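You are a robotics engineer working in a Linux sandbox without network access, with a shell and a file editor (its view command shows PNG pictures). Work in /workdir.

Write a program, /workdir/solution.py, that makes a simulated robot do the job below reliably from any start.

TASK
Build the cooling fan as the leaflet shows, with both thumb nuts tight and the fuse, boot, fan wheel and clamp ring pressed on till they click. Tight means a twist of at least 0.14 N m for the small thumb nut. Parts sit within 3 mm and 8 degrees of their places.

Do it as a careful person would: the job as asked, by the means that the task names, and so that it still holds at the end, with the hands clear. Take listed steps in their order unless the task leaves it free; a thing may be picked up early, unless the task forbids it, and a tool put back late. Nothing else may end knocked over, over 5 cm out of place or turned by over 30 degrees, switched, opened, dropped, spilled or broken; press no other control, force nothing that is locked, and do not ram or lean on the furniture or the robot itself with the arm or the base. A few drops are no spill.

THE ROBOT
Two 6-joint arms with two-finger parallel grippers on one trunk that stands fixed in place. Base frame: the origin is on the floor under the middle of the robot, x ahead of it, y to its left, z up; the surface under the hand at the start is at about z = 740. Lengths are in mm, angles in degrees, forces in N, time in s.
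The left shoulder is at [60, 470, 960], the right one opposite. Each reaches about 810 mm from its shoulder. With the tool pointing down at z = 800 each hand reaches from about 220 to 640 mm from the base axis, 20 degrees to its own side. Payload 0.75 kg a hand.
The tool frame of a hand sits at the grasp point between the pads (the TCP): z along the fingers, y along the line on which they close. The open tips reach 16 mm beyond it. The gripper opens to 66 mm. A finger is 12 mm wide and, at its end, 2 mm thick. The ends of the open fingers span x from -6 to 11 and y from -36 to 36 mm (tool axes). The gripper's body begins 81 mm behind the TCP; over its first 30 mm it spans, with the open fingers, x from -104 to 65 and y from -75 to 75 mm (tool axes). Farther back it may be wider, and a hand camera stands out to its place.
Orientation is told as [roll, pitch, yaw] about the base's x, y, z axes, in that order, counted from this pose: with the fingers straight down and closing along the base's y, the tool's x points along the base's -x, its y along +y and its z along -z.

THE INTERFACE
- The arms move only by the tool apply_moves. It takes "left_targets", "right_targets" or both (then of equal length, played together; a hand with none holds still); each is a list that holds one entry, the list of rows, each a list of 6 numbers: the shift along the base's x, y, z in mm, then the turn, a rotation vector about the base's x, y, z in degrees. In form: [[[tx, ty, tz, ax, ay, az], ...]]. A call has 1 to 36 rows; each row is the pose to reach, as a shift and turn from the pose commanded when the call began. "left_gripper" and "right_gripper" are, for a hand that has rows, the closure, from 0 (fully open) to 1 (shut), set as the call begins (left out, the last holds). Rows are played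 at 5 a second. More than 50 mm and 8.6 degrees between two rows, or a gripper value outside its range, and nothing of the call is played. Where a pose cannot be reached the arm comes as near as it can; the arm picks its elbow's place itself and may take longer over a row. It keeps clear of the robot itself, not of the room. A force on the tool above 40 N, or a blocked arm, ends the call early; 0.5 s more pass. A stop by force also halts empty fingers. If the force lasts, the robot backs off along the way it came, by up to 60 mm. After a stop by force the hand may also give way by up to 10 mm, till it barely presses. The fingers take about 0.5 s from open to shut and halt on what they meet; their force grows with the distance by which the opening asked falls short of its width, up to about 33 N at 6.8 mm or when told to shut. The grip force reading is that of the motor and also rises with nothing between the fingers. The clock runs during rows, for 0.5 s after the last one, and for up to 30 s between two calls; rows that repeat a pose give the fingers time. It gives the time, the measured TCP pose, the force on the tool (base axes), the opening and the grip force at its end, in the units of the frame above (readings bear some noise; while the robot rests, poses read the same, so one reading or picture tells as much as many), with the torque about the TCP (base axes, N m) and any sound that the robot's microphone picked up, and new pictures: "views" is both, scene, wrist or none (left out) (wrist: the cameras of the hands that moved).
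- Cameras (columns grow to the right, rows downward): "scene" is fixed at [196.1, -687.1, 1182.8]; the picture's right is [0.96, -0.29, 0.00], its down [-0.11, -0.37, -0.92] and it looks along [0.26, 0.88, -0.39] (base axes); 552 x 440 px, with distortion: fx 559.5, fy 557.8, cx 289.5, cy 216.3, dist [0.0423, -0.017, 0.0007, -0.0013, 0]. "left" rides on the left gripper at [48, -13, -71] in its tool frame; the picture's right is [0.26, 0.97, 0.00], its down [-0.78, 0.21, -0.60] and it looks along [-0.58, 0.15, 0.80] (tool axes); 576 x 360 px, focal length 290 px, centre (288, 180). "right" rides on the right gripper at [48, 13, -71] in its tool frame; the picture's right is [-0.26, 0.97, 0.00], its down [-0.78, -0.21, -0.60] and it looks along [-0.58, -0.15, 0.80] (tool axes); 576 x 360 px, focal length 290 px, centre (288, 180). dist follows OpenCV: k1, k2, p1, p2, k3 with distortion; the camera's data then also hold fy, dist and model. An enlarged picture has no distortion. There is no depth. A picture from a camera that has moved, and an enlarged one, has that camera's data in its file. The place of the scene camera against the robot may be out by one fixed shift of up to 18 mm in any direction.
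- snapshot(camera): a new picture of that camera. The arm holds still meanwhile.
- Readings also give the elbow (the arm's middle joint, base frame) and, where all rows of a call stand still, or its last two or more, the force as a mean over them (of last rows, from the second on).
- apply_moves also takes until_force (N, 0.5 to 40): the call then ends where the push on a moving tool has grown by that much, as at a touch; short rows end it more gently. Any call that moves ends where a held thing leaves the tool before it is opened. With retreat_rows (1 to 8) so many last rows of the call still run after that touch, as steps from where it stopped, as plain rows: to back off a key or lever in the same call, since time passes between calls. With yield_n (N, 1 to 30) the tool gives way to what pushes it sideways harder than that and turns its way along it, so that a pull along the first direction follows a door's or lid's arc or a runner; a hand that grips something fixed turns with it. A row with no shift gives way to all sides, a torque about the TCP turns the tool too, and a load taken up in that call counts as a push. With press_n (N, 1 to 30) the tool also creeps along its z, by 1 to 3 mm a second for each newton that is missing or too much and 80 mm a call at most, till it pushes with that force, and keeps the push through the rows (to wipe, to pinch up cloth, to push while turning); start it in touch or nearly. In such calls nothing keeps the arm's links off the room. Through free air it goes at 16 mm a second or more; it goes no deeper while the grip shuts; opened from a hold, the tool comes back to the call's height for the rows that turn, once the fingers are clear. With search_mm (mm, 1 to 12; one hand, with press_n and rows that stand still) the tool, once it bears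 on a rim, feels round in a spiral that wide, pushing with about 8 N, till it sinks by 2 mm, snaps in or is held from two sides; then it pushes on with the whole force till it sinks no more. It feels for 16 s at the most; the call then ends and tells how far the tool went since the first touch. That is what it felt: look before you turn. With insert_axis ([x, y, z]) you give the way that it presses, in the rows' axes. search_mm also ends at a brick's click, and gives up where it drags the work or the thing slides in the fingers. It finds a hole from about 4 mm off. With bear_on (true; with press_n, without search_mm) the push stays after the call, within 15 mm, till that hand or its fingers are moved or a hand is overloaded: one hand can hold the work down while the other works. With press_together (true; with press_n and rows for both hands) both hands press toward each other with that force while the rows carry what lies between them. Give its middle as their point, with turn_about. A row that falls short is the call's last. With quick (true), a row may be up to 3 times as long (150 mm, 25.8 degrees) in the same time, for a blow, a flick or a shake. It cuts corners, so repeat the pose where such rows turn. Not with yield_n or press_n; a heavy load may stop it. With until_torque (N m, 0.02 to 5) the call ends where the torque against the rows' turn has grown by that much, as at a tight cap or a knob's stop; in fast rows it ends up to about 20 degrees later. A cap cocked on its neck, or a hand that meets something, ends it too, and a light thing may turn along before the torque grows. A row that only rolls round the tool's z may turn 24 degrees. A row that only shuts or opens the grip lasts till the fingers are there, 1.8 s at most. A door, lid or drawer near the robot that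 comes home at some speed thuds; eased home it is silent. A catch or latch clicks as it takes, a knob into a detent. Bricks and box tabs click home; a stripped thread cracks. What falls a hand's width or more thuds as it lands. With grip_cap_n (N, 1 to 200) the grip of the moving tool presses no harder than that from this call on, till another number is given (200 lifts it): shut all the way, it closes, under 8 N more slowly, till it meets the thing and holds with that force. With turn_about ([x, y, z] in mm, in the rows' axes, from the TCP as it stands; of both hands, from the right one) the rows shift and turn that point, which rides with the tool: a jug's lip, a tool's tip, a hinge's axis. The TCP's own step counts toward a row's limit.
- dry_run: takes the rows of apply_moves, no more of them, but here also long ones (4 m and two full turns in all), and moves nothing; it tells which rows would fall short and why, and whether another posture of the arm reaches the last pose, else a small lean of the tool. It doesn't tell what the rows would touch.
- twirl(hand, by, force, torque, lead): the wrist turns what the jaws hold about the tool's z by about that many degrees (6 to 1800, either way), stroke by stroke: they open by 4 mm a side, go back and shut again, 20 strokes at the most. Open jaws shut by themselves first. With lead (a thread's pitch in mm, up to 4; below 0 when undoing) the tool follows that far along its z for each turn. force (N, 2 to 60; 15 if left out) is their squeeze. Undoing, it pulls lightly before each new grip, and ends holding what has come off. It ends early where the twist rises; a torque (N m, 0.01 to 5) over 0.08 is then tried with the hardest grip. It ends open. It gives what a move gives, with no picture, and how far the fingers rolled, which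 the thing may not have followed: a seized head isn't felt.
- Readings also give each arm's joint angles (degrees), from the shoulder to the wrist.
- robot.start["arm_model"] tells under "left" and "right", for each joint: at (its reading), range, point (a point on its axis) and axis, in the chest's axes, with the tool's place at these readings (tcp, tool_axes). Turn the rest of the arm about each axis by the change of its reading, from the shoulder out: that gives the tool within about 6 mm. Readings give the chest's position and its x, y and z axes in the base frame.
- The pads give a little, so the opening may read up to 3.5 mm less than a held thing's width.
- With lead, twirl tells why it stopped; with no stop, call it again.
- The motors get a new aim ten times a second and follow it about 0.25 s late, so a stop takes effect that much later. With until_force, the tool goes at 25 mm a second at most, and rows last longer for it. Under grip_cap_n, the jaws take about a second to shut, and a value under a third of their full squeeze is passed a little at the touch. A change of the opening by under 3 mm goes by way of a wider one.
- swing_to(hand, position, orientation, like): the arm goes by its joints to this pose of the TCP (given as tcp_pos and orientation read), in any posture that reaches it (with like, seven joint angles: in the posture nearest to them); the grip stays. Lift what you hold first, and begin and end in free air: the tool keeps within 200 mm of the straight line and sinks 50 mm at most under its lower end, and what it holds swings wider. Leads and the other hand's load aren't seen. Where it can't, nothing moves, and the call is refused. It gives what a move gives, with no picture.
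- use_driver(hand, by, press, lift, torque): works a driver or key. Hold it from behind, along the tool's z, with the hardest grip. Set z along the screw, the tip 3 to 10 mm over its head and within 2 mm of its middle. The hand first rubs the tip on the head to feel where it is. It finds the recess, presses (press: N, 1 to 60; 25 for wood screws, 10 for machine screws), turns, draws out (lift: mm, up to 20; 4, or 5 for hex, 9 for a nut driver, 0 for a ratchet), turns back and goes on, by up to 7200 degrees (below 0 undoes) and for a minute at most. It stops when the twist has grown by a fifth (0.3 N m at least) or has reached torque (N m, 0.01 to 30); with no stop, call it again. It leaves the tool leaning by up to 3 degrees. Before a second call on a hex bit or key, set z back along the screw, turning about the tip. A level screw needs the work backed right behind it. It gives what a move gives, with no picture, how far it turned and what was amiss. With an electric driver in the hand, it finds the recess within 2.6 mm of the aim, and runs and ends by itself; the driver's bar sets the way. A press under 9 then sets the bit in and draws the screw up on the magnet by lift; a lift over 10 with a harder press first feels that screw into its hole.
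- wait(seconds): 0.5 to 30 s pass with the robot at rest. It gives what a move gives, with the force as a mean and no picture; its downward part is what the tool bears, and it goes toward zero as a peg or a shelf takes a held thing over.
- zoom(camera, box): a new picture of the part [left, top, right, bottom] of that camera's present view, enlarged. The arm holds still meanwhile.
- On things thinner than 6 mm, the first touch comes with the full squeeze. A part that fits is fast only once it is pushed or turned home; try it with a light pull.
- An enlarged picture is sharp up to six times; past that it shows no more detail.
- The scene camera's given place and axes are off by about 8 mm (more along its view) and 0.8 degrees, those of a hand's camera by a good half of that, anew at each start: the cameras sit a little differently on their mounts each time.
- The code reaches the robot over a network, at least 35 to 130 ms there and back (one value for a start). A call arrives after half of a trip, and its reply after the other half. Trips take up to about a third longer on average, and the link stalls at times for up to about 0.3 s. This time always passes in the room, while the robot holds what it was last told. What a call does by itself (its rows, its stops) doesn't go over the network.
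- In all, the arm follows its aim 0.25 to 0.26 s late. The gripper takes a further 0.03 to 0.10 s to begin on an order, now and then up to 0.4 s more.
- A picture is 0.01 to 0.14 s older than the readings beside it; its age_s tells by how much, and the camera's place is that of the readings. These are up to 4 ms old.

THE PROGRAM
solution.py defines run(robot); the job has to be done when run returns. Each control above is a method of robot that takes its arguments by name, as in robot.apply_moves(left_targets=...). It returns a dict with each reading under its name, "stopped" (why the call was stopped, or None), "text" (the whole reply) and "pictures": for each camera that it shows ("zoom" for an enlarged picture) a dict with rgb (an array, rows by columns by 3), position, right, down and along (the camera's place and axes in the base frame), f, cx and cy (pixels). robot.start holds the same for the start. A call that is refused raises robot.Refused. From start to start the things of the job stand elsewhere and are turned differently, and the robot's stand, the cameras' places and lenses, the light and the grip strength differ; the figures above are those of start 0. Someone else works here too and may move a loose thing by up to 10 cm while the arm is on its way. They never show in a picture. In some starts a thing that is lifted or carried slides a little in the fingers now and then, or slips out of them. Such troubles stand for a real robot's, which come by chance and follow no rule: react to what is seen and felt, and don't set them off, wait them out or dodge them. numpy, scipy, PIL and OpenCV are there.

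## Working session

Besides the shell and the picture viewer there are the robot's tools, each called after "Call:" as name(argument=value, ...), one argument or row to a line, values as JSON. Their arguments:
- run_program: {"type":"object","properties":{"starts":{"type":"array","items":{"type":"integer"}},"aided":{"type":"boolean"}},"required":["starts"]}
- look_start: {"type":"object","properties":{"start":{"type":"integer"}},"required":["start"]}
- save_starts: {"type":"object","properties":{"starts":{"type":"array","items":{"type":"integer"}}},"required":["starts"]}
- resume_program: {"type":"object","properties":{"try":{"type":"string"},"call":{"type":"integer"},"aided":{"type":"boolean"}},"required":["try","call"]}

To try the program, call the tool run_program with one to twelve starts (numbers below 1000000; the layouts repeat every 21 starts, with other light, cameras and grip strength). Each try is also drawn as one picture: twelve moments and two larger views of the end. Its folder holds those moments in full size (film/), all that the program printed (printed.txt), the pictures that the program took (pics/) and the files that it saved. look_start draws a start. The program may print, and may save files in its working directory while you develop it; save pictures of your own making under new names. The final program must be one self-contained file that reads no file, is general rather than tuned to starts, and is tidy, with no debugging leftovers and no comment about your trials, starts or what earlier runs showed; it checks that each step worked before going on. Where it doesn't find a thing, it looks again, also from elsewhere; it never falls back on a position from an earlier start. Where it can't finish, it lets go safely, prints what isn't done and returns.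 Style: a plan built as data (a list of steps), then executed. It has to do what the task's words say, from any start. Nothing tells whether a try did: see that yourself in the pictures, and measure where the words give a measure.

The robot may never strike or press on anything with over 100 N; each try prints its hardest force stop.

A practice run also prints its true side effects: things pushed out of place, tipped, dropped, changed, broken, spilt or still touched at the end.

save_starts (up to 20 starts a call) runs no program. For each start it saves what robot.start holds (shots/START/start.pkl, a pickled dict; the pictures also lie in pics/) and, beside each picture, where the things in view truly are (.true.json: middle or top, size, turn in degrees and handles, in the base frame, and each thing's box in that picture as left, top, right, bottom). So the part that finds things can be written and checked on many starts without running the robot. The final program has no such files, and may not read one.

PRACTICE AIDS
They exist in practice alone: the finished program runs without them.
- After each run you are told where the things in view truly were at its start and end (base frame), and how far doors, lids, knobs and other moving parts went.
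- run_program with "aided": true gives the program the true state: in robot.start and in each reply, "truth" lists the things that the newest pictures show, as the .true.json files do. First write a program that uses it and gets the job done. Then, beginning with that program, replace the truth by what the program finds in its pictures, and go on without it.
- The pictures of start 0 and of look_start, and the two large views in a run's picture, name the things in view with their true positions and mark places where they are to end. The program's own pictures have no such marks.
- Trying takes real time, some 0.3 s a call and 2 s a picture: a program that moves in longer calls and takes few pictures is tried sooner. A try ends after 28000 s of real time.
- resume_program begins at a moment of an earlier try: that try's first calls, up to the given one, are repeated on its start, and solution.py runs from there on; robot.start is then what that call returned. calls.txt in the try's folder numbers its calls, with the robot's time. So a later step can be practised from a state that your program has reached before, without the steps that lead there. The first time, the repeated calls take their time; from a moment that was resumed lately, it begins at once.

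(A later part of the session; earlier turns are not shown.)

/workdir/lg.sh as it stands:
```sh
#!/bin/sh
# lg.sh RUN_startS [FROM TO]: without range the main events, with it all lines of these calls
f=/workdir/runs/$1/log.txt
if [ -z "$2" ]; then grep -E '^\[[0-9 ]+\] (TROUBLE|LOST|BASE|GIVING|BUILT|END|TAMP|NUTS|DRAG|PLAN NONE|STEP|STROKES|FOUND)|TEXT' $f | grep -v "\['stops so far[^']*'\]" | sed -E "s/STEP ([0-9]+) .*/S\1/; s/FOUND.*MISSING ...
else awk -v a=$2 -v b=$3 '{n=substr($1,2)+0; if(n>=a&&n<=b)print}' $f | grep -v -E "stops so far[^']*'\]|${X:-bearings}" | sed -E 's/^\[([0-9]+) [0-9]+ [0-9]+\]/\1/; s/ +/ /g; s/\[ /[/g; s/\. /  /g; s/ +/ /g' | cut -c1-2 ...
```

```bash
cd /workdir; X='bearings|travel' N=125 ./lg.sh 036_start1 1061 1206 | cut -c1-170
```

```text
1061 NUTS [(-8, -171.0, 826.0), (-72, -66.0, 826.0)]
1061 STEP 13 press the fuse on the left tab
1062 CHECKPOINT 13
1062 PLAN fuse [-199 -220 -3.] T1 right (0, 0, 12) az -68 lean 50 -> [25 10 64.] T0 az 89 lean 50 [28 67 32 49 62 -80.] 0.0 1.3s
1066 refit o122 fuse sc 0.91 sh 0.98 gr 1.1 [-198.8 -215.6 -11.4] tilt 4 [1.1 -3.6] yaw 22.8 moved [0 4.9 0.2 4.4 0.6 0.8] TRUE d[-1 3 1.] T0 z[-12 5.]
1066 slot False [0 0 0.]
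1067 glide [-204.7 -201.5 30.4] miss [-0.5 0.4 -1.3 -0 0.3 -0.2] F [-1 1 3.]
1069 refit o123 fuse sc 0.86 sh 1.00 gr 0.5 [-198.8 -215.1 -11.2] tilt 3 [1.2 -2.4] yaw 21.6 moved [-0.1 1.4 0.5 2.4 1.2 -0.5] TRUE d[-1 4 1.] T0 z[-12 5.]
1069 slot False [0 0 0.]
1070 glide [-202.2 -206.5 17.5] miss [-0.1 0.9 -0.9 0.2 -0.2 0 ] F [1 0 1.]
1071 edge [-199.1 -215.5 3.8] [0 0.1 -0.2] p0 F [0 1 2] 24.9
1072 grip 0.0 -> 10.5 12.5 moved [0.3 -1.2 -1.3 -0.3 0.2 0.2]
1073 grip 0.0 -> 10.2 25.2 moved [0 -0 -0 0 0 -0.]
1074 glide [-201.6 -209.6 45.5] miss [0 0.9 -1.4 0.1 0.1 -0.5] F [3 4 -4.]
1077 refit o124 fuse sc 0.74 sh 0.92 gr 1.4 [-200.7 -213.6 20.5] tilt 3 [2.4 -1.2] yaw -160.0 moved [-0.7 0.8 0.2 1.2 2.4 -1.5] TRUE d[-1 5 2.] T0 z[19 36.]
1081 refit o125 fuse sc 0.62 sh 1.00 gr 4.4 [-216.9 141.4 235.7] tilt 86 [-0.5 -57.2] yaw -178.2 moved [-5.9 16 6.5 1.1 -1.2 -0.1] TRUE d[-6 20 9.] T84 z[219 235.]
1081 slot True [0 0 90.]
1083 CHECKPOINT 13
1083 PLAN fuse [-211 117 232.] T85 right (0, 0, 12) az 52 lean 44 -> [-220 40 -12.] T0 az 122 lean 52 [42 53 80 64 59 -122.] 25 1.6s
1088 refit o126 fuse sc 0.85 sh 0.95 gr -1.4 [-219.1 40.2 16.2] tilt 4 [2.7 -3.2] yaw 118.2 moved [-0.6 0.5 0.1 3.5 3 -2.2] TRUE d[0 1 1.] T2 z[15 33.]
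1089 glide [-216.6 35.4 15.9] miss [2.7 -0.6 -0.5 0.1 -0.2 -0 ] F [-4 -4 2.]
1090 edge [-217.9 39.5 -11.1] [0.1 -0.2 -0 ] p0 F [-5 -4 6] 10.2
1091 edge [-218.2 40.3 -10.9] [0.2 -0.2 -0.2] p0 F [0 0 3] 10.2
1092 edge [-218.3 40.4 -11 ] [0.2 -0.2 -0.1] p0 F [-1 -3 8] 10.2
1094 grip 17.2 -> 17.1 0.1 moved [-0.7 0.3 0.4 0.3 0.1 0.1]
1095 glide [-206 21.8 52.6] miss [-3.3 -1.4 -1.7 -0.3 -0 0.4] F [6 5 -5.]
1098 refit o127 fuse sc 0.85 sh 1.00 gr -0.4 [-219.4 40.2 -12 ] tilt 0 [-0 -0.] yaw 118.2 moved [-1.1 -0.2 -0 0 -0 -1.8] TRUE d[-0 2 0.] T0 z[-12 5.]
1098 slot True [0 0 0.]
1099 CHECKPOINT 13
1099 PLAN fuse [-219 40 -4.] T0 left (0, 0, 14) az -106 lean 44 -> [25 10 64.] T0 az -45 lean 45 [-41 61 43 -7 33 5.] 0.0 1.0s
1104 refit o128 fuse sc 0.89 sh 1.00 gr -0.9 [-219.5 38.4 -11.5] tilt 2 [0.9 1.2] yaw 118.9 moved [-0.1 -1.8 0.6 -1.3 0.9 0.7] TRUE d[-0 1 1.] T0 z[-12 5.]
1104 slot True [0 0 0.]
1105 glide [-216.2 49.6 32.4] miss [0.5 -0.4 0.9 -0.3 -0.3 -0.1] F [1 0 2.]
1107 refit o129 fuse sc 0.89 sh 1.00 gr 0.1 [-219.9 38.4 -11.7] tilt 3 [0.4 -2.6] yaw 118.3 moved [-0.5 0.1 0 2.6 0.4 -0.8] TRUE d[-1 -0 1.] T0 z[-12 5.]
1107 slot True [0 0 0.]
1108 glide [-218.1 44 18.9] miss [1.4 -0.1 0.4 -0.1 -0.2 0.2] F [-4 4 2.]
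1109 edge [-220.5 36 5.3] [-0.3 -0.2 0 ] p0 F [-2 3 2] 28.8
1110 edge [-220.6 35.9 3.3] [-0.4 0.1 0.4] p0 F [-1 3 2] 28.8
1111 grip 0.0 -> 15.0 7.2 moved [0.8 -0.3 -0.6 0.1 -0.1 0.3]
1112 grip 0.0 -> 14.4 23.7 moved [-0.1 -0.1 0 0 0.2 0.2]
1113 glide [-218 42 46.3] miss [-1.3 -0.2 -0.5 -0 0.1 -0 ] F [5 -5 -5.]
1116 refit o130 fuse sc 0.86 sh 0.97 gr 0.2 [-220.7 37.5 22.2] tilt 2 [0.5 -1.7] yaw 118.4 moved [0 -0.3 1.3 1.8 0 0.3] TRUE d[-1 0 2.] T0 z[20 37.]
1117 CHECKPOINT 13
1117 PLAN fuse [-221 37 31.] T2 left (0, 0, 14) az 75 lean 48 -> [25 10 64.] T0 az -44 lean 47 [-42 59 48 -5 27 3.] 4.0 0.3s
1124 refit o131 fuse sc 0.82 sh 0.98 gr 0.8 [24.1 12.1 92.5] tilt 1 [-0.7 0.7] yaw 180.0 moved [0.1 0.1 -0.4 -0.6 -0.7 0.3] TRUE d[-0 0 -0.] T2 z[92 109.]
1125 edge [23.8 12.3 81.2] [-0.4 0.2 0.2] p0 F [-10 8 2] 14.4
1126 edge [23.9 11.3 75.7] [-0.2 0.3 -0.2] p0 F [-9 7 2] 14.4
1129 refit o132 fuse sc 0.78 sh 0.72 gr -0.7 [24.5 10.4 76.8] tilt 0 [0.2 0.3] yaw -179.0 moved [0 -0 0.1 0.1 -0.1 0.9] TRUE d[-1 -1 0.] T1 z[76 94.]
1130 edge [25.2 10.6 75.7] [0.1 -0.1 0.2] p0 F [-10 9 0] 14.4
1131 edge [26 9.9 75.2] [-0.1 -0.2 0.1] p0 F [-1 2 2] 14.4
1132 edge [24.4 11.2 71.6] [0.4 0.4 0.2] p0 F [-5 2 2] 14.4
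1133 edge [24.6 10.9 68.9] [-0.1 0.1 0.1] p0 F [2 -2 3] 14.4
1134 edge [24.8 10.8 68.8] [-0.1 -0 0.2] p0 F [-1 1 5] 14.4
1135 edge [25.3 10.1 68.2] [-0.4 -0.3 0.2] p0 F [4 -4 7] 14.1
1136 edge [25.3 10.2 68 ] [0 -0.6 0.2] p0 F [-4 3 6] 14.1
1137 edge [25.2 10.2 68 ] [-0 -0.7 0.1] p0 F [-2 1 7] 14.1
1138 edge [24.5 11.1 66.6] [0.2 -0.3 0.5] p2 F [4 -3 10] 13.8
1139 edge [24.6 11.1 65.4] [-0.1 -0.2 0.7] p0 F [-8 6 9] 10.5
1140 edge [24.8 10.9 65.3] [-0.2 -0.4 0.7] p0 F [-3 2 11] 10.2
1141 edge [25 10.8 65.2] [-0.4 -0.5 0.8] p0 F [-2 2 14] 10.2
1142 wiggle [24.9 11.1 65.3] p3 F [2 -2 10] 10.2
1143 wiggle [24.8 11 65.2] p6 F [17 -16 10] 10.2
1144 wiggle [25.2 10.9 64.9] p9 F [-1 0 19] 10.2
1148 refit o133 fuse sc 0.54 sh 0.60 gr 0.7 [24.5 11 65.4] tilt 3 [2.6 1.6] yaw -177.7 moved [-0.3 0.1 0.4 1 2.2 -0.7] TRUE d[-0 0 -0.] T2 z[66 83.]
1149 edge [24.8 10.6 65.9] [-2 2 1.8] p0 F [1 -2 12] 10.2
1150 edge [24.7 10.5 66 ] [-1.8 1.8 1.5] p0 F [2 -3 10] 10.2
1151 wiggle [24.8 10.6 65.9] p3 F [-2 1 10] 10.2
1152 wiggle [24.9 10.5 65.8] p6 F [7 -6 13] 10.2
1153 wiggle [25 10.3 65.6] p9 F [-5 5 20] 10.2
1155 grip 17.2 -> 17.4 0.5 moved [0.3 -0 -0.6 -0.1 -0 0.1]
1156 glide [9.7 27.1 127.4] miss [1.1 2.9 -4.4 0.3 0.5 0 ] F [10 -8 -3.]
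1157 CHECKPOINT 13
1161 refit o134 fuse sc 0.76 sh 1.00 gr -2.1 [24.9 10.9 65.7] tilt 2 [1 -1.7] yaw -157.2 moved [0.3 0.1 1.7 1.9 0.6 22.5] TRUE d[0 -0 0.] T2 z[65 83.]
1161 check_seat -> 1.9510912308265347
1161 TAMP right az 40 lean 35
1169 refit o135 fuse sc 0.74 sh 1.00 gr 1.2 [24.3 11.4 65.6] tilt 3 [2 -2.1] yaw -152.5 moved [-0.6 0.7 1.6 2.5 1.5 27 ] TRUE d[-0 0 0.] T2 z[65 83.]
1169 check_seat -> 1.9569851087897234
1170 glide [21.9 8.3 106.1] miss [-0.7 -0.1 -0.4 -0 0 0 ] F [-9 -7 1.]
1171 edge [25.2 11.1 85.3] [0.2 -0.2 0 ] p0 F [-8 -8 1] 21.6
1172 grip 2.0 -> 3.3 0.1 moved [2 0.3 1 0.1 -0.4 -0.3]
1173 edge [25.4 11.6 84.5] [0.2 -0.2 -0 ] p0 F [-4 -3 1] 3.3
1174 edge [24.8 11.2 83.7] [-0.2 0.1 -0.2] p0 F [-9 -7 2] 3.3
1175 edge [24.8 11.3 83.7] [-0.2 0.1 -0.2] p0 F [-2 -2 4] 3.3
1176 edge [26 12 83.4] [-0.1 -0.5 -0.1] p0 F [-2 -3 6] 3.3
1177 TEXT apply_moves ['heard: snap']
1177 edge [25.1 11.4 81.4] [-0.2 -0.3 -0.4] p2 F [7 6 11] 3.3
1178 edge [25.2 11.5 81.6] [-0.4 -0.6 -0.3] p0 F [2 3 9] 3.3
1179 edge [25.5 11.8 81.3] [-0.3 -0.8 -0.5] p1 F [2 2 11] 3.3
1180 edge [25.1 11.6 81.2] [0.1 -0.6 -0.3] p3 F [1 1 15] 3.3
1181 edge [25.2 11.7 81 ] [0.2 -0.7 -0.4] p6 F [5 4 18] 3.3
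1182 edge [25 11.4 80.9] [0 -0.6 -0.4] p10 F [-8 -5 21] 3.3
1183 glide [22.3 9.3 102.5] miss [-1.2 -1.7 -2.6 -0.2 0.2 -0.1] F [6 6 -1.]
1184 glide [11.2 -0.4 140 ] miss [-1 -1.8 -2.4 -0.3 0 -0.1] F [10 8 -2.]
1185 grip 22.0 -> 22.2 0.1 moved [-0.9 -1 -0.5 -0.1 0.1 -0 ]
1185 bed_down -> False
1186 CHECKPOINT 13
1186 PLAN fuse [25 11 74.] T3 right (0, 0, 14) az 31 lean 34 -> [-120 40 0.] T0 az 29 lean 35 [56 46 81 -36 24 53.] 25 2.1s
1190 refit o136 fuse sc 0.95 sh 0.78 gr -0.8 [24.1 11.5 64.4] tilt 0 [-0.2 -0.2] yaw -156.5 moved [-0.2 0.1 -1.2 -1.9 -2.2 -4 ] TRUE d[-1 0 1.] T0 z[64 81.]
1190 slot True [0 0 0.]
1191 glide [16.6 8.2 109.6] miss [0.2 0.6 -1.4 0.2 0.1 0 ] F [-8 -8 1.]
1193 refit o137 fuse sc 0.73 sh 0.75 gr 1.7 [21.3 10.2 66 ] tilt 1 [-1 0.1] yaw -159.0 moved [-2.8 -1.4 1.5 -0.3 -0.7 -2.5] TRUE d[-4 -1 2.] T0 z[64 81.]
1193 slot True [0 0 0.]
1194 glide [17.4 8.9 97.3] miss [0.8 0 -2.1 -0.1 -0 -0.1] F [1 0 2.]
1195 edge [22.7 10.4 82.3] [-0.1 -0 -0.2] p0 F [-5 -5 2] 24.6
1196 grip 0.0 -> 10.5 12.7 moved [-0.4 0.2 -3.8 0.1 -0.2 0.3]
1197 grip 0.0 -> 9.9 24.9 moved [-0.1 -0 0 -0.1 -0 -0.2]
1198 glide [17.7 9 123.1] miss [-4.2 -1.7 -28.3 -1.1 1.7 -0.3] F [15 13 -14.]
1201 refit o138 fuse sc 0.65 sh 0.42 gr -2.7 [18.6 5.4 74.2] tilt 3 [2.9 0.1] yaw 23.8 moved [2.4 -2.7 4.2 1.4 2.2 3.1] TRUE d[-4 -5 7.] T16 z[66 86.]
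1202 CHECKPOINT 13
1202 PLAN fuse [19 5 84.] T3 right (0, 0, 14) az 18 lean 34 -> [-120 40 0.] T0 az 23 lean 36 [58 47 81 -46 27 65.] 25 1.4s
1203 TEXT apply_moves ['heard: pop']
1206 refit o139 fuse sc 0.68 sh 0.75 gr -4.2 [-121.2 43.8 26.7] tilt 5 [4.6 3 ] yaw 26.6 moved [-0 4.5 -5 -3.4 4.9 -3.3] TRUE d[-4 1 1.] T19 z[24 44.]
```

```bash
cd /workdir; X='bearings' N=60 ./lg.sh 036_start1 1270 1330 | cut -c1-190;  X='bearings|edge|glide|travel|slot' N=70 ./lg.sh 036_start1 1331 1507 | cut -c1-170
```

```text
1270 refit o147 fuse sc 0.79 sh 1.00 gr -1.3 [24 11.8 64.1] tilt 3 [0.3 -3.1] yaw -174.2 moved [0.3 0.6 0.1 3.1 0.2 5.5] TRUE d[-1 0 1.] T1 z[64 81.]
1270 check_seat -> 0.38066611401788464
1270 STEP 14 press the boot on the right tab
1271 CHECKPOINT 14
1271 PLAN boot [145 -217 -6.] T95 right (0, 0, 5) az 5 lean 45 -> [-120 40 0.] T0 az 0 lean 50 [66 56 73 -66 49 -71.] 25 2.3s
1272 travel right [22 51 72 -41 17 52.] True
1275 refit o148 boot sc 0.84 sh 0.60 gr 0.1 [151.9 -214.6 -5.1] tilt 95 [-56.7 -6.1] yaw 18.1 moved [-1.1 1.7 0.3 -0.5 0 2.6] TRUE d[1 1 1.] T90 z[-12 -1.]
1275 slot False [0 0 0.]
1276 glide [132.7 -217.1 25.5] miss [0 0.3 -0.3 0.1 -0 -0 ] F [-6 -4 3.]
1278 refit o149 boot sc 0.88 sh 0.56 gr -0.1 [150.3 -214.9 -5.5] tilt 90 [-57.1 -4.3] yaw -67.3 moved [-1.5 -0.4 -0.3 -2.4 4.6 -2 ] TRUE d[-0 0 1.] T90 z[-12 -1.]
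1278 slot False [0 0 0.]
1279 glide [137.9 -215.6 12.9] miss [0.2 -2.1 -0.5 -0 -0.1 -0 ] F [-9 -4 4.]
1280 edge [145.2 -215.7 -0.9] [0.4 0.1 0.1] p0 F [-8 -4 3] 18.6
1281 edge [145.6 -215.2 -1.5] [0.6 0.1 0.3] p0 F [-4 -2 3] 18.9
1282 edge [145.6 -214.8 -1.9] [0.8 0.1 0.4] p0 F [-3 -2 4] 18.9
1283 edge [145.7 -214.8 -1.9] [0.8 0.1 0.4] p0 F [-4 -3 4] 18.9
1284 grip 0.0 -> 10.5 11.0 moved [-0.2 1.6 0.4 -0.2 0.2 0.1]
1285 grip 0.0 -> 10.2 24.8 moved [-0.1 0.2 -0.1 0.1 0 -0 ]
1286 glide [139.6 -213.4 42.6] miss [-6 -3.4 -27.4 -0.3 1.6 -0.3] F [28 10 -17.]
1289 refit o150 boot sc 0.73 sh 0.73 gr 0.7 [144.6 -216.4 2.2] tilt 88 [-57.2 -2.9] yaw 47.4 moved [-0.4 -0 0.3 -1 0.9 -1.1] TRUE d[0 0 5.] T90 z[-7 4.]
1290 travel left [-8 -25 118 0 70 0.] True
1291 TEXT apply_moves ['stopped in row 5 (right hand): the force on the tool passed its limit at 40 N (the readings are from after the stop); the commanded pose is now the measured one']
1291 TROUBLE Stopped('the right arm was stopped: stopped in row 5 (right hand): the force on the tool passed its limit at 40 N (the readings are from after the stop); the commanded pose is n
1293 glide [130.4 -218.5 43.8] miss [-0.5 -0.3 -0.3 -0.1 0.3 -0.1] F [4 2 -3.]
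1295 CHECKPOINT 14
1295 PLAN boot [124 -221 23.] T84 right (0, 0, 5) az 2 lean 132 -> [-120 40 0.] T0 az -2 lean 49 [66 57 70 -63 52 -74.] 25 1.4s
1297 travel right [66 54 71 -62 53 -76.] True
1300 refit o151 boot sc 0.72 sh 0.86 gr -4.6 [-123.6 38.9 20 ] tilt 4 [3.8 -2.3] yaw -176.5 moved [-2.6 0.3 -4.4 2.2 3.4 2.1] TRUE d[-1 -1 2.] T137 z[17 37.]
1301 glide [-133.9 41.4 16.8] miss [0.2 0.3 0.3 0.3 0.3 -0 ] F [-3 -8 4.]
1302 edge [-119.3 40.9 3.3] [0 0.1 -0.2] p0 F [-4 -8 4] 10.2
1303 edge [-119.2 41.1 3.3] [-0.1 -0 -0 ] p0 F [-2 -4 8] 10.2
1305 grip 17.2 -> 17.4 0.0 moved [0.1 0.2 0.2 -0 -0 -0 ]
1306 glide [-151.6 45.2 54.9] miss [-1.2 0.5 -2.3 -0.2 0.2 -0.5] F [4 9 -5.]
1309 refit o152 boot sc 0.67 sh 0.86 gr -5.6 [-113.2 40.9 -3 ] tilt 3 [3.1 -1.1] yaw 175.4 moved [5.9 -0.3 -3 1 3.1 -4.6] TRUE d[-3 -0 1.] T90 z[0 11.]
1309 slot False [0 -0 0.]
1310 CHECKPOINT 14
1310 PLAN boot [-111 41 10.] T0 right (0, 0, 11.5) az 40 lean 29 -> [24 -11 64.] T0 az 45 lean 30 [38 54 50 5 46 -11.] 0.0 0.5s
1311 travel right [53 41 80 -13 30 21.] True
1314 refit o153 boot sc 0.86 sh 1.00 gr -0.8 [-99.3 41.1 5.4] tilt 93 [-56.9 5.6] yaw 29.1 moved [11.6 -0 3.8 -6.3 -92.9 -2.7] TRUE d[2 1 -0.] T90 z[0 11.]
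1314 slot False [0 0 0.]
1314 TROUBLE Trouble('the boot lies otherwise than it seemed') ['carry_out', 'action', 'fit_part', 'pick', 'grasp', 'look']
1316 CHECKPOINT 14
1316 PLAN boot [-108 42 5.] T93 left (0, 0, 14) az -3 lean 43 -> [-120 40 0.] T0 az 0 lean 50 [-64 55 72 62 51 71.] 25 2.1s
1317 travel right [8 -25 118 0 70 0.] True
1318 travel left [-62 48 75 51 47 -92.] True
1321 refit o154 boot sc 0.85 sh 0.91 gr -0.1 [-100.4 40.2 5.4] tilt 92 [-57.1 4.1] yaw 9.0 moved [-1.1 -0.8 0 -1.5 0.9 1.5] TRUE d[1 -0 0.] T90 z[0 11.]
1321 slot False [0 -0 0.]
1322 glide [-124.4 41.8 36.1] miss [-0.5 -0.9 -0.5 0.2 -0 -0.3] F [-5 7 2.]
1324 refit o155 boot sc 0.89 sh 1.00 gr 0.5 [-101.5 40.5 5.7] tilt 88 [-57.2 3.2] yaw 153.3 moved [-1 0.3 0.4 1.1 2.3 0.6] TRUE d[-0 -0 1.] T90 z[0 11.]
1324 slot False [0 -0 0.]
1325 glide [-120.1 41.7 23 ] miss [2 -0.8 -0.7 -0.2 -0.1 -0.1] F [-5 7 4.]
1326 edge [-112.7 40.9 6.5] [0.1 0.3 -0.2] p0 F [-5 7 2] 24.9
1327 edge [-111.5 42.2 7.7] [-0 -0.3 0.4] p0 F [-2 3 2] 24.9
1328 edge [-113.6 41.3 7.2] [0.4 -0.1 0 ] p0 F [-3 4 2] 24.9
1329 grip 0.0 -> 10.5 12.5 moved [-0.3 0.4 -0.1 0.2 0.2 0.2]
1330 grip 0.0 -> 10.2 24.9 moved [0.1 -0.3 -0.1 -0.1 0 -0.1]
1334 refit o156 boot sc 0.78 sh 0.63 gr 0.6 [-101.3 39.5 38 ] tilt 88 [-57.1 4.4] yaw 4.7 moved [-0.1 -0.6 -0.3 -0.5 1.8 -1.1] TRUE d[0 -1 0.] T90 z[32 44.]
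1338 refit o157 boot sc 0.89 sh 1.00 gr 1.5 [-207.6 -54.4 233.1] tilt 85 [-20.2 53.4] yaw -156.9 moved [5.2 -3.6 0.5 0.1 -1.7 1.4] TRUE d[2 -2 1.] T87 z[225 241.]
1340 CHECKPOINT 14
1340 PLAN boot [-216 -43 234.] T85 left (0, 0, 14) az -114 lean 106 -> [-120 40 0.] T0 az -2 lean 48 [-63 54 73 61 48 72.] 25 1.0s
1344 refit o158 boot sc 0.87 sh 0.64 gr -2.4 [-115.9 36.8 26.5] tilt 5 [4.4 1.8] yaw 179.4 moved [-0.2 -0.8 -0.7 -1.6 4 -1.3] TRUE d[3 0 -1.] T3 z[28 45.]
1351 grip 17.2 -> 17.1 0.1 moved [-1.1 1.5 -5.4 0.3 0.5 0.1]
1355 refit o159 boot sc 0.87 sh 1.00 gr -1.1 [-119.8 37.5 -0.9] tilt 1 [1.1 -0.4] yaw 177.4 moved [0.3 -0.6 -0.9 0.3 1.1 -2.6] TRUE d[2 -1 -0.] T0 z[0 17.]
1356 CHECKPOINT 14
1356 PLAN boot [-120 38 8.] T0 right (0, 0, 11.5) az 42 lean 29 -> [24 -11 64.] T0 az 45 lean 30 [38 54 50 6 46 -12.] 0.0 0.5s
1361 refit o160 boot sc 0.80 sh 1.00 gr -1.2 [-119.6 39.1 -0.2] tilt 1 [-0.5 -0.9] yaw -179.5 moved [0.3 1.5 0.1 0.9 -0.6 3.4] TRUE d[2 1 0.] T0 z[0 17.]
1364 refit o161 boot sc 0.84 sh 1.00 gr -0.6 [-120.2 38.8 -0.6] tilt 3 [2.8 2 ] yaw -178.2 moved [-0.5 -0.2 -0.4 -2.1 2.8 1.2] TRUE d[2 1 -0.] T0 z[0 17.]
1369 grip 0.0 -> 14.7 6.3 moved [0.2 1.6 0.8 0.3 0.1 0 ]
1370 grip 0.0 -> 14.1 24.6 moved [-0.4 0.2 -0.1 0 0 0.2]
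1374 refit o162 boot sc 0.79 sh 0.92 gr -1.0 [-121.4 40.8 29.3] tilt 3 [3.2 0.7] yaw -0.2 moved [0.2 0.4 -0.1 -0.6 2.9 -2.1] TRUE d[2 1 -0.] T1 z[29 47.]
1375 CHECKPOINT 14
1375 PLAN boot [-121 41 39.] T3 right (0, 0, 11.5) az 47 lean 29 -> [24 -11 64.] T0 az 45 lean 31 [38 52 54 6 42 -15.] 0.0 0.3s
1382 refit o163 boot sc 0.78 sh 0.92 gr -0.5 [23.7 -8.3 94.9] tilt 3 [-2.3 -2.3] yaw 2.7 moved [0.7 0.5 -0.2 2.1 -2.5 1.8] TRUE d[3 1 0.] T3 z[94 112.]
1387 refit o164 boot sc 0.77 sh 0.92 gr -0.8 [23.9 -11.7 76.7] tilt 1 [-0.3 -0.5] yaw 0.4 moved [-0.1 -0.1 0.1 -0.7 0.5 -0.1] TRUE d[3 2 0.] T1 z[76 94.]
1397 wiggle [24.2 -10.6 67.9] p3 F [-4 -4 -3] 10.5
1398 wiggle [24.3 -10.3 67.1] p6 F [4 4 6] 10.5
1400 wiggle [24.5 -10.1 67.1] p4 F [-4 -4 2] 10.5
1401 wiggle [24.6 -10.1 66.9] p7 F [7 5 6] 10.5
1405 refit o165 boot sc 0.72 sh 0.93 gr 0.4 [25.3 -11.7 68.2] tilt 11 [6.8 8.4] yaw 33.0 moved [0.2 -1.5 1.4 -7.7 7.7 32.1] TRUE d[4 2 -0.] T8 z[68 86.]
1411 refit o166 boot sc 0.71 sh 0.96 gr 1.0 [23.9 -11.8 78.7] tilt 9 [6.7 6.6] yaw 43.2 moved [-0.8 0.6 0.3 3.3 1.4 9.9] TRUE d[4 1 0.] T8 z[78 96.]
1411 TROUBLE Trouble('the boot has slid in the fingers') ['carry_out', 'action', 'fit_part', 'descend', 'make_sure']
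1415 CHECKPOINT 14
1415 PLAN boot [26 -8 119.] T9 right (0, 0, 11.5) az 47 lean 29 -> [-120 40 0.] T0 az 3 lean 39 [62 52 72 -50 44 91.] 28.8 0.8s
1420 refit o167 boot sc 0.81 sh 0.97 gr 0.9 [-121 40.6 28.4] tilt 2 [-0.1 1.9] yaw -1.7 moved [-0.8 -0.3 0.1 -2 0.3 -2.3] TRUE d[3 -0 -0.] T3 z[29 46.]
1427 grip 17.5 -> 17.4 0.1 moved [0.1 0.1 0.2 -0 0 -0 ]
1431 refit o168 boot sc 0.93 sh 1.00 gr -0.6 [-119 41.7 -0.6] tilt 1 [-1 0.1] yaw 6.9 moved [1.1 0.4 -0.6 -0.2 -1 6.9] TRUE d[3 -0 -0.] T0 z[0 17.]
1432 CHECKPOINT 14
1432 PLAN boot [-120 42 8.] T0 right (0, 0, 11.5) az 49 lean 29 -> [24 -11 64.] T0 az 44 lean 30 [38 54 50 4 46 -10.] 0.0 0.6s
1436 refit o169 boot sc 0.86 sh 1.00 gr -0.5 [-119.3 42.3 -0.1] tilt 1 [-1 -1.] yaw 8.8 moved [0.4 0.7 0.1 1.1 -1 4.3] TRUE d[3 0 0.] T0 z[0 17.]
1439 refit o170 boot sc 0.83 sh 1.00 gr -0.0 [-119.1 41.8 -0.4] tilt 3 [-2.2 -1.8] yaw 10.0 moved [0.3 -0.3 -0.3 1.8 -2.2 1.1] TRUE d[3 -0 0.] T0 z[0 17.]
1445 grip 0.0 -> 15.0 7.4 moved [0.7 1.5 0.3 0.3 -0.2 -0.1]
1446 grip 0.0 -> 14.4 24.2 moved [0.6 0.2 0.3 0.2 -0.2 0 ]
1450 refit o171 boot sc 0.78 sh 0.98 gr -0.5 [-120 42.3 31.6] tilt 4 [3 3.3] yaw 9.4 moved [0.4 0.3 0.3 -3 2.6 -1.1] TRUE d[2 1 0.] T0 z[32 49.]
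1451 CHECKPOINT 14
1451 PLAN boot [-119 43 41.] T4 right (0, 0, 11.5) az 56 lean 30 -> [24 -11 64.] T0 az 46 lean 34 [37 51 58 9 37 -16.] 0.0 0.4s
1458 refit o172 boot sc 0.73 sh 0.97 gr -1.6 [27.4 -10.7 94.6] tilt 4 [-2.4 -3.3] yaw 0.0 moved [0.3 0.3 0.1 2.8 -2.2 0.2] TRUE d[4 2 0.] T4 z[94 112.]
1463 refit o173 boot sc 0.76 sh 0.96 gr -1.0 [24.9 -12.1 79.2] tilt 2 [-0.6 -1.6] yaw 0.4 moved [0.2 0.1 -0.2 0.2 -0.5 -0.1] TRUE d[4 2 -0.] T1 z[79 96.]
1477 refit o174 boot sc 0.57 sh 0.11 gr -0.8 [19.7 -13.8 55.7] tilt 8 [-5.8 -6 ] yaw -0.6 moved [-3.5 -0.7 -4 6.4 -6.7 -0.6] TRUE d[-2 -2 -13.] T0 z[68 85.]
1483 refit o175 boot sc 0.41 sh 1.00 gr 2.5 [33.2 -10.2 75.9] tilt 66 [-32.5 -40.8] yaw 1.7 moved [13.4 4 -4.7 34 -46.8 22.5] TRUE d[7 -3 -23.] T0 z[93 111.]
1483 TROUBLE Trouble('the boot has slid in the fingers') ['carry_out', 'action', 'fit_part', 'descend', 'make_sure']
1487 CHECKPOINT 14
1487 PLAN boot [30 -16 110.] T66 right (0, 0, 11.5) az 54 lean 101 -> [-120 40 0.] T0 az 0 lean 36 [64 51 72 -45 48 -82.] 28.8 1.1s
1492 refit o176 boot sc 0.92 sh 0.42 gr 0.1 [-146.3 38.9 24 ] tilt 82 [56.4 -6.8] yaw -163.9 moved [-25.4 -0.6 -0.7 28.5 77.7 21.6] TRUE d[7 2 -17.] T65 z[33 51.]
1498 grip 17.2 -> 17.1 0.0 moved [0.1 0.1 0 0 -0 -0 ]
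1502 refit o177 boot sc 0.57 sh 1.00 gr 0.3 [-164.2 36.2 5.2] tilt 77 [55.8 -2.9] yaw -149.3 moved [-18.9 -3.2 -0.3 4.4 -5.4 4.9] TRUE d[41 -19 14.] T90 z[-12 -1.]
1503 CHECKPOINT 14
1503 PLAN boot [-156 36 7.] T77 right (0, 0, 11.5) az 68 lean 8 -> [-176 -167 -6.] T90 az -60 lean 10 [47 35 101 -14 47 -65.] 25 2.8s
1507 refit o178 boot sc 0.34 sh 1.00 gr 0.0 [-148.5 38.3 8.7] tilt 67 [52.9 -0.6] yaw -165.2 moved [15.7 2 3.4 -2.5 -9.7 1.5] TRUE d[56 -17 19.] T90 z[-12 -1.]
1507 inspect -> False
1507 LOST boot [-156 36 7.]
1507 TROUBLE Trouble("the boot isn't where it was") ['carry_out', 'action', 'fit_part', 'pick', 'grasp', 'look', 'keep_in_sight']
1507 END sim 1830 pic 224 cpu 224
```

```bash
cd /workdir; cat src/65_plan.py; sed -n '1,274p' src/60_world.py
```

```text
# ---------------------------------------------------------------------------
# Choosing arms and holds, with stops on the table where a part has to be turned or handed over
# ---------------------------------------------------------------------------

HOVER = 42.0
STOP_COST = 9.0


@dataclass
class Hold:
    """The pose of the tool in a part's frame."""
    pose: np.ndarray
    pinch: Pinch


@dataclass
class Move:
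    """An arm takes a part at start and leaves it at end, which is its seat or a stop on the way."""
    arm: Arm
    hold: Hold
    start: np.ndarray
    end: np.ndarray
    opening: float
    is_last: bool
    let_go: float


@dataclass
class Step:
    """A step of the plan; its action is called till it tells that the step is done.

    A part goes down past some heights over its seat at which it may catch, pushed with up to force.
    It may slide the last mm by itself, or it may have to click.
    """
    task: str
    action: callable
    kind: Kind = None
    seat: np.ndarray = None
    gates: tuple = ()
    force: float = 0.0
    slides: float = 0.0
    clicks: bool = False
    optional: bool = False


@functools.lru_cache(maxsize=None)
def holds_of(kind):
    return [Hold(shift(pinch.point) @ turn(pinch.roll, 0, 0) @ leaning(azimuth, lean) @ shift(pinch.offset) @ inv(PADS), pinch)
            for pinch in kind.pinches for azimuth in pinch.azimuths for lean in range(-175, 181, 5)]


def backed(tool, distance):
    """Tool poses drawn back, halfway between straight up and along the fingers."""
    tool = np.array(tool)
    tool[..., :3, 3] += unit(UP - tool[..., :3, 2]) * distance
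    return tool


def posture_cost(arm, tools):
    """How awkward tool poses are for an arm; infinite where they are out of its range."""
    joints = arm.joints_for(tools)
    margin = joint_margin(joints)
    cost = (np.maximum(18 - margin, 0) / 9) ** 2 + (np.maximum(55 - joints[..., 2], 0) / 18) ** 2
    cost += (joints[..., 3] / 90) ** 2 + (joints[..., 5] / 150) ** 2
    lean = np.degrees(np.arccos(np.clip(-tools[..., 2, 2], -1, 1)))
    cost += (lean / 42) ** 3 + (np.degrees(tools[..., 2, 1]) / 15) ** 2
    return np.where(margin > 2, cost, np.inf)


def crowding(room):
    return np.inf if room < 0.3 else max(4 - room, 0) ** 2 / 2


def hand_gaps(arm, width, tools, cloud):
    return np.min([gap(arm.shape(min(width, FULL_WIDTH)), tool, cloud) for tool in tools], 0)


@functools.lru_cache(maxsize=None)
def hold_cost(kind, index, side):
    """What speaks against a hold, wherever the part is."""
    hold = holds_of(kind)[index]
    cloud = apply(inv(hold.pose), kind.shape.cloud)
    if hand_shape(hold.pinch.width + 0.6, side).distance(cloud).min() < 0.1:
        return np.inf
    return hold.pinch.cost + crowding(hand_shape(hold.pinch.width + 9, side).distance(cloud).min() + 2.5)


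def table_cost(arm, kind, hold, pose, cloud):
    """The cost of taking or leaving a part that rests at a pose, and the opening to do it with."""
    tools = [backed(pose @ hold.pose, distance) for distance in (0, 5, 12, 25, HOVER)]
    options, trunk = [], min(trunk_gap(arm, joints) for joints in arm.joints_for(tools)) / 3 + 4
    for spare in (14, 8):
        floor, room = hand_gaps(arm, hold.pinch.width + spare, tools, cloud)
        own = hand_gaps(arm, hold.pinch.width + spare, tools[1:3], apply(pose, kind.shape.cloud))[1]
        body = apply(tools[0], arm.shape().cloud[arm.shape().cloud[:, 2] < -30])
        room = min(room, trunk, own + 1, floor + 3, (body[:, 2] - ground(body, 5)).min() - 4)
        options.append((crowding(room) + (14 - spare) / 4, hold.pinch.width + spare))
        if options[0][0] < 1.5:
            break
    return min(options)


def seat_cost(arm, hold, seat, step, cloud):
    """The cost of lowering a part, letting go and drawing back, and how far above its seat to let go."""
    width, options = hold.pinch.width, [(np.inf, 0)]
    heights = np.arange(0, step.gates[0] + 9, 4.0)
    rooms = np.minimum.accumulate([min(gap(arm.shape(width), shift(0, 0, z) @ seat @ hold.pose, cloud)) for z in heights[::-1]])
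    for z, room in zip(heights, rooms[::-1]):
        early = z * (2 if step.clicks else 0.25)
        if z <= step.slides and early + crowding(room + 1) < min(options)[0]:
            away = [backed(shift(0, 0, z) @ seat @ hold.pose, distance) for distance in (0, 6, 14, 26, HOVER)]
            options.append((early + crowding(min(room, *hand_gaps(arm, width + 4, away, cloud) + 1) + 1), z))
    return min(options)


def free_spots(world, part):
    """Some places on the bench with room for a part."""
    others, radius = world.obstacles(part), part.shape.radius
    others = others[others[:, 2] > ground(others) + 1][::4, :2]
    spots = np.array([(x, y, 0) for x in range(-300, 81, 20) for y in range(-380, 381, 20)], float)
    spots[:, 2] = ground(spots)
    ahead, aside = apply(inv(world.robot_base), spots)[:, :2].T
    level = ground(spots, radius + 12) == ground(spots, -radius - 12)
    free = cKDTree(others).query(spots[:, :2])[0] - radius
    merit = np.where(level & (free > 12) & (ahead > 270), 2 * np.minimum(free, 60), -1e6)
    chosen = {int(np.argmax(merit - np.hypot(ahead - x, aside - y))) for x, y in ((330, 0), (420, 0), (400, 200), (400, -200))}
    return spots[sorted(chosen)]


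def stops(world, part):
    """Poses in which a part may be put down."""
    kind = part.kind
    tilts = [tilt for tilt in kind.tilts if (kind, tilt) != (ROTOR, 0)]
    return [kind.lying(spot, yaw, tilt) for spot in free_spots(world, part) for tilt in tilts
            for yaw in range(0, 360 // (kind.spins if tilt % 180 == 0 else 1), 30)]


def plan_move(world, part, step):
    """The first move of the cheapest way to bring a part to its seat; without a step, to bring it out of the way."""
    kind, holder = part.kind, world.holder(part)
    holds = holds_of(kind) + ([Hold(inv(holder.held), holder.pinch)] if holder else [])
    level = turn(0, 0, heading(part.pose[:3, 2])) @ turn(0, tilt_of(part.pose), 0)
    ends = [stop for stop in stops(world, part) if step or norm(stop[:2, 3] - part.pose[:2, 3]) > 90]
    places = np.array([kind.twin(part.pose, level), *([world.base @ step.seat] if step else []), *ends])
    grips, seat = kind.twins[:, None] @ np.array([hold.pose for hold in holds]), 1 if step else None
    goals = [seat] if step else [index + 1 for index, end in enumerate(ends) if abs(tilt_of(end) - tilt_of(ends[0])) < 1]
    cloud = world.obstacles(part)

    # The cost of each (place, arm, hold, twin) by reach alone; room is checked once it is on the cheapest way.
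    costs, openings = np.full((len(places), 2, len(holds), len(kind.twins)), np.inf, np.float32), {}
    for index, place in enumerate(places):
        tools = (place @ grips).swapaxes(0, 1)
        likely = (tools[..., 2, 2] < (-0.25 if index == seat else -0.5)) & (abs(tools[..., 2, 1]) < (0.75 if index == 0 else 0.25))
        tools = tools[likely]
        above = shift(0, 0, step.gates[0] + 15) @ tools if index == seat else backed(tools, HOVER)
        for number, arm in enumerate(world.arms):
            costs[index, number][likely] = np.maximum(posture_cost(arm, tools), posture_cost(arm, above))
    if holder:
        present = 0, world.arms.index(holder), len(holds) - 1, 0
        costs[0] = costs[:, 1 - present[1], -1] = np.inf
        costs[present] = openings[present] = 0
        costs[1, :, -1] += np.inf if part.needs_new_hold else 0
    cheapest = costs.min(3).reshape(len(places), -1)

    def check(index, number, hold, twin):
        arm, pose, opening = world.arms[number], places[index] @ kind.twins[twin], 0
        cost = hold_cost(kind, hold, arm.side) if hold < len(holds_of(kind)) else 0
        if np.isinf(cost):
            costs[:, number, hold] = np.inf
        elif index == seat:
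            extra, opening = seat_cost(arm, holds[hold], pose, step, cloud)
            cost += extra
        else:
            extra, opening = table_cost(arm, kind, holds[hold], pose, cloud)
            tool = pose @ holds[hold].pose
            cost = cost / 2 + extra + sum(4 for failed in part.failed_grips if index == 0 and norm(difference(tool, failed)) < 20)
        costs[index, number, hold, twin] += cost
        cheapest[:, number * len(holds) + hold] = costs[:, number, hold].min(1)
        openings[index, number, hold, twin] = opening

    for _ in range(3000):
        way = cheapest_way(cheapest, goals)
        if not way:
            break
        keys = [(index, *divmod(choice, len(holds))) for index, choice in way]
        keys = [(*key, int(costs[key].argmin())) for key in keys]
        unchecked = [key for key in keys if key not in openings]
        if not unchecked:
            start, end = (places[index] @ kind.twins[twin] for index, _, _, twin in keys[:2])
            return Move(world.arms[keys[0][1]], holds[keys[0][2]], start, end, openings[keys[0]], keys[1][0] == seat, openings[keys[1]])
        for key in set(unchecked):
            check(*key)
    return None


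def cheapest_way(costs, goals):
    """The (place, choice) pairs of up to four moves from place 0 to one of some goals, by costs[place, choice]."""
    reached = np.where(np.arange(len(costs)) == 0, 0, np.inf)
    trail, best, way = [], np.inf, []
    for _ in range(4):
        carrying = reached[:, None] + costs
        leaving = carrying.min(0) + costs
        trail.append((carrying.argmin(0), leaving.argmin(1)))
        reached = leaving.min(1) + STOP_COST
        place = min(goals, key=reached.__getitem__)
        if reached[place] < best:
            best, way = reached[place], []
            for sources, choices in trail[::-1]:
                choice = int(choices[place])
                way = [(int(sources[choice]), choice), (place, choice), *way]
                place = way[0][0]
        reached[[0, *goals]] = np.inf
        if best <= reached.min() + STOP_COST:
            break
    return way

# ---------------------------------------------------------------------------
# What the robot knows of the bench
# ---------------------------------------------------------------------------

@dataclass(eq=False)
class Part:
    kind: Kind
    pose: np.ndarray
    information: np.ndarray = field(default_factory=lambda: sureness(4, 6))
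    fitted: bool = False
    slot_seen: bool = False
    needs_new_hold: bool = False
    failed_grips: list = field(default_factory=list)
    tamps: int = 0
    turned: float = 0.0

    @property
    def shape(self):
        return self.kind.shape

    @property
    def is_landmark(self):
        return self.fitted and self.kind is not NUT

    @property
    def middle(self):
        return apply(self.pose, self.shape.middle)

    @property
    def cloud(self):
        return apply(self.pose, self.shape.cloud)


def ball_gap(first, second):
    apart = np.linalg.norm(first[:, None, :3] - second[None, :, :3], axis=2)
    return (apart - first[:, None, 3] - second[None, :, 3]).min()


class World:
    def __init__(self, robot):
        self.robot = robot
        self.arms = left, right = Arm(robot, "left"), Arm(robot, "right")
        left.other, right.other = right, left
        self.parts, self.last_seen = [], {}
        self.base, self.assembly = np.eye(4), list(BASE.pieces)
        self.place_kit(shift(550, 0, 752))
        self.place_base(self.base)

    def place_kit(self, pose):
        """Take the kit's frame to be at this pose of the robot's base frame."""
        self.robot_base = inv(pose)
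        for arm in self.arms:
            arm.shoulder = self.robot_base @ arm.stand

    def place_base(self, pose):
        """Note where the fan's base, which is loose, stands on the board."""
        for part in self.parts:
            if part.fitted:
                part.pose = pose @ inv(self.base) @ part.pose
        self.base, self.bench = pose, Shape(*BOARD.pieces, *[piece.slid(pose) for piece in BASE.pieces])
        self.fan = Shape(*[piece.slid(pose) for piece in self.assembly])
        self.landmarks = Shape(*BOARD.pieces, *self.fan.pieces)

    def build_in(self, part, seat):
        """Note that a part is on its seat. Unless it is still to be turned, it serves as a landmark from now on."""
        part.fitted, part.pose = True, self.base @ seat
        if part.is_landmark:
            solid = [piece for piece in part.shape.pieces if piece.tube or piece.planes is not None]
            self.assembly += [replace(piece, skin=piece.skin[:0]).slid(seat) for piece in solid]
            self.place_base(self.base)

    def pause(self, seconds=0.5):
        self.arms[0].call("wait", seconds=seconds)
        for arm in self.arms:
            if arm.part:
                arm.part.pose = arm.pose @ arm.held

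    def resting(self, but=None):
        return [part for part in self.parts if part is not but and all(part is not arm.part for arm in self.arms)]

    def obstacles(self, but=None):
        return np.vstack([self.bench.cloud[self.bench.cloud[:, 2] > -1], *[part.cloud for part in self.resting(but)]])

    def solids(self, but=None):
        return [(part.shape, part.pose) for part in self.parts if part is not but]

    def screens(self, but=None):
        return [(self.bench, np.eye(4)), *self.solids(but)]

    def holder(self, part):
        return next((arm for arm in self.arms if arm.part is part), None)

    def lose(self, part):
        self.parts.remove(part)
        self.last_seen[part.kind] = part.middle

    def floor(self, points):
        """The height of what is under some points: the table, the board, the base or what is built on it."""
        built = [part.shape.summit(apply(inv(part.pose), points)) + part.pose[2, 3] for part in self.parts if part.fitted]
        return np.max([ground(points), self.bench.summit(points), *built], 0)

    def grounded(self, part):
        """What the bench tells of a loose part's pose: as it would be propped up, and as it would lie flat if it can."""
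        cloud, floor = part.cloud, self.floor(part.cloud)
        height = min(cloud[:, 2].min() - TABLE, self.bench.distance(cloud).min())
        fits = [Fit(shift(0, 0, -height) @ part.pose, information=sureness((99, 99, 1.5 if height < 7 else 99), 99))]
        if np.ptp(floor) < 1 and abs(cloud[:, 2].min() - floor[0]) < 7:
            fits.append(Fit(part.kind.laid_flat(part.pose, floor[0]), information=sureness((99, 99, 0.8), (0.1, 0.1, 99))))
        return fits

    def look(self, *requests):
        """Take pictures, each asked for as (arm, points, margin), and see from the kit in them where the hands are.

        Without points the picture is a wide one. An arm that has come some way takes a wide one in any case.
        """
        self.pause()
        taken = []
        for arm, points, margin in requests:
            wide = [arm.snapshot()] if points is None or arm.way > 40 else []
            taken.append((arm, wide + ([] if points is None else [arm.zoom(points, margin)])))
        at_base = points is not None and norm(np.mean(points, 0)[:2] - self.base[:2, 3]) < 60
        for arm, pictures in taken[::-1]:
            if at_base and len(pictures) > 1:
                self.track_base(arm, pictures[0])
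        for arm, pictures in taken:
            self.take_bearings(arm, pictures, at_base)
        for arm, pictures in taken:
            pictures[-1].screens = arm.screens(pictures[-1].camera)
            if arm.part:
                arm.part.pose = arm.pose @ arm.held
        return [pictures[-1] for _, pictures in taken]

    def sight(self, shape, pictures, expected, doubt, screens=()):
        """Fit the board, the fan or both to some pictures, of which the first is searched if it is a wide one."""
        screens, pose = [*screens, *[(part.shape, part.pose) for part in self.parts if not part.is_landmark]], expected
        if trace(shape, pose, pictures[0], screens).spans.sum() < 350:
            return None

        def roughly(starts):
            return best_fit(refine(shape, start, pictures[:1], np.linalg.inv(4 * doubt), slop, screens, expected)
                            for start, slop in starts)

        if pictures[0].focal < 1.1 * self.arms[0].lens.focal:
            fit, spread = roughly([(pose, 1.5), (pose, 5)]), np.sqrt(np.trace(doubt[:3, :3]))
            if spread > 4 or fit.score < CLEARLY_SEEN:
                count = int(np.sqrt(doubt[5, 5]))
                guesses = [turn(0, 0, 2 * step) @ pose for step in range(-count, count + 1)]
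                slid = slide(shape, guesses, pictures[0], 2 * spread + 5, 2.5, screens)[:3]
                fit = best_fit([fit, roughly([(start, 4) for _, start in slid])])
            pose = fit.pose
        fit = refine(shape, pose, pictures, np.linalg.inv(doubt), 1.0, screens, expected)
        return fit if fit.score > 0.35 else None

    def take_bearings(self, arm, pictures, at_base=False):
        """See where a hand is from the board and the fan, or from the fan alone for work on it."""
        before = arm.pose
        for picture in pictures:
            picture.camera, picture.screens = before @ arm.mount, arm.screens(before @ arm.mount)
        fit = self.sight(self.fan if at_base else self.landmarks, pictures, np.eye(4), arm.scene_doubt())
        if fit:
            to_hand = carried(before[:3, 3])
            arm.learn(inv(fit.pose) @ before, to_hand @ np.linalg.inv(fit.information) @ to_hand.T + np.linalg.inv(sureness(0.1, 0.06)))
            for picture in pictures:
                picture.camera = inv(fit.pose) @ picture.camera
                picture.screens = arm.screens(picture.camera)
        return fit

    def track_base(self, arm, picture):
        """See in a wide picture whether the base has slid on the board. A small change is taken in only by a share."""
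        known = Fit(np.eye(4), information=np.linalg.inv(arm.scene_doubt()))
        board = self.sight(BOARD, [picture], known.pose, arm.scene_doubt(), [(self.fan, known.pose)])
        if board:
            known = fused(known, replace(board, information=(board.information - known.information) / 10))
        for mm, degrees, least in ((8, 2.9, 0.42), (40, 8, 0.55)):
            sliding = np.diag([mm, mm, 0, 0, 0, degrees]) ** 2
            doubt = np.linalg.inv(known.information) + sliding
            fan = self.sight(self.fan, [picture], known.pose, doubt)
            if fan and fan.score > least:
                step = sliding @ np.linalg.solve(doubt, difference(fan.pose, known.pose))
                has_slid = norm(step) > 4
                self.place_base(nudged(np.eye(4), step * (1 if has_slid else 0.25)) @ self.base)
                arm.other.forget(100 * has_slid)
                break


def gap(shape, pose, cloud):
    """How far a solid is from the ground and from some points."""
    own = apply(pose, shape.cloud)
    local = apply(inv(pose), cloud)
    near = local[np.linalg.norm(local - shape.middle, axis=1) < shape.radius + 20]
    return (own[:, 2] - ground(own, 1.0)).min(), min(shape.distance(near).min(initial=20.0), LEAFLET.distance(own).min() + 8)


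# ---------------------------------------------------------------------------
# Going through free air
# ---------------------------------------------------------------------------

PLATFORM_EDGE = np.array([180.0, 0.0, 820.0])


def home(arm):
    return np.array([-8 * arm.side, -25, 118, 0, 70, 0], float)


def joint_path(corners, stride):
    """Joint angles along the way through some corners, starting and ending slowly."""
    corners = np.array(corners)
    marks = np.r_[0, np.cumsum(np.linalg.norm(np.diff(corners, axis=0) * (9, 7, 6, 3.5, 5, 3.5), axis=1) + 1e-6)]
    share = np.linspace(0, 1, int(1.4 * marks[-1] / stride) + 4)[1:]
    eased = share - 0.7 * np.sin(2 * np.pi * share) / (2 * np.pi)
    return np.array([np.interp(eased * marks[-1], marks, angles) for angles in corners.T]).T


def raised(arm, joints, height):
    pose = arm.pose_at(joints)
    return np.clip(arm.joints_for(shift(0, 0, max(height - pose[2, 3], 0)) @ pose), JOINT_LOW, JOINT_HIGH)


def trunk_gap(arm, joints):
    """How far the hand is from the robot's own platform."""
    beyond = np.maximum(apply(arm.stand @ forward(joints), HAND_BALLS[:, :3]) - PLATFORM_EDGE, 0)
    return (np.hypot(beyond[:, 0], beyond[:, 2]) - HAND_BALLS[:, 3]).min()


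def room_at(arm, joints, width, cloud):
    pose = arm.pose_at(joints)
    load = gap(arm.part.shape, pose @ arm.held, cloud) if arm.part else ()
    return min(*gap(arm.shape(width), pose, cloud), *load, trunk_gap(arm, joints) + 12)


def clashes(arm, path):
    others = arm.other.balls()
    least = min(25, ball_gap(arm.balls(), others) - 2)
    return any(ball_gap(arm.balls(joints), others) < least for joints in path)


def route(world, arm, goal, width):
    """The corners of a way to some joint angles that is clear of the bench, and whether the other arm is in it."""
    cloud, start, ways = world.obstacles()[::3], arm.joints, []
    ends = [(arm.pose_at(joints)[:3, 3], room_at(arm, joints, width, cloud)) for joints in (start, goal)]
    for height, back in ((-99, 0), (90, 0), (135, 0), (175, 0), (135, 0.4), (220, 0), (200, 0.6), (260, 1.0)):
        up, down = raised(arm, start, height), raised(arm, goal, height)
        between = [joints + back * (home(arm) - joints) * (0, 1, 1, 0, 0.5, 0) for joints in np.linspace(up, down, 6)[[1, 4]]]
        corners, short = [start, up, *between, down, goal], 0
        path = joint_path(corners, 26)
        for joints in path:
            wanted = min(18, *[room - 2 + 0.3 * norm(arm.pose_at(joints)[:2, 3] - end[:2]) for end, room in ends])
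            short = max(short, wanted - room_at(arm, joints, width, cloud))
            if short > 10:
                break
        else:
            clash = clashes(arm, path)
            ways.append((short + 0.5 * clash, corners, clash))
            if ways[-1][0] == 0:
                break
    if not ways:
        raise Trouble(f"the {arm.name} arm has no free way")
    return min(ways, key=lambda way: way[0])[1:]


def travel(world, arm, goal, width=None, insist=True):
    """Go to some joint angles. If the other arm is in the way it is sent home, or else nothing moves."""
    if joint_margin(goal) < -3:
        raise Trouble(f"the {arm.name} arm can't reach that far")
    corners, clash = route(world, arm, goal, max(arm.width, width or 0))
    if clash:
        if not insist:
            return False
        if not travel(world, arm.other, home(arm.other), insist=False):
            raise Trouble("the arms are in each other's way")
    arm.follow(joint_path(corners, 45 if arm.part else 105), width, quick=not arm.part)
    return True
```

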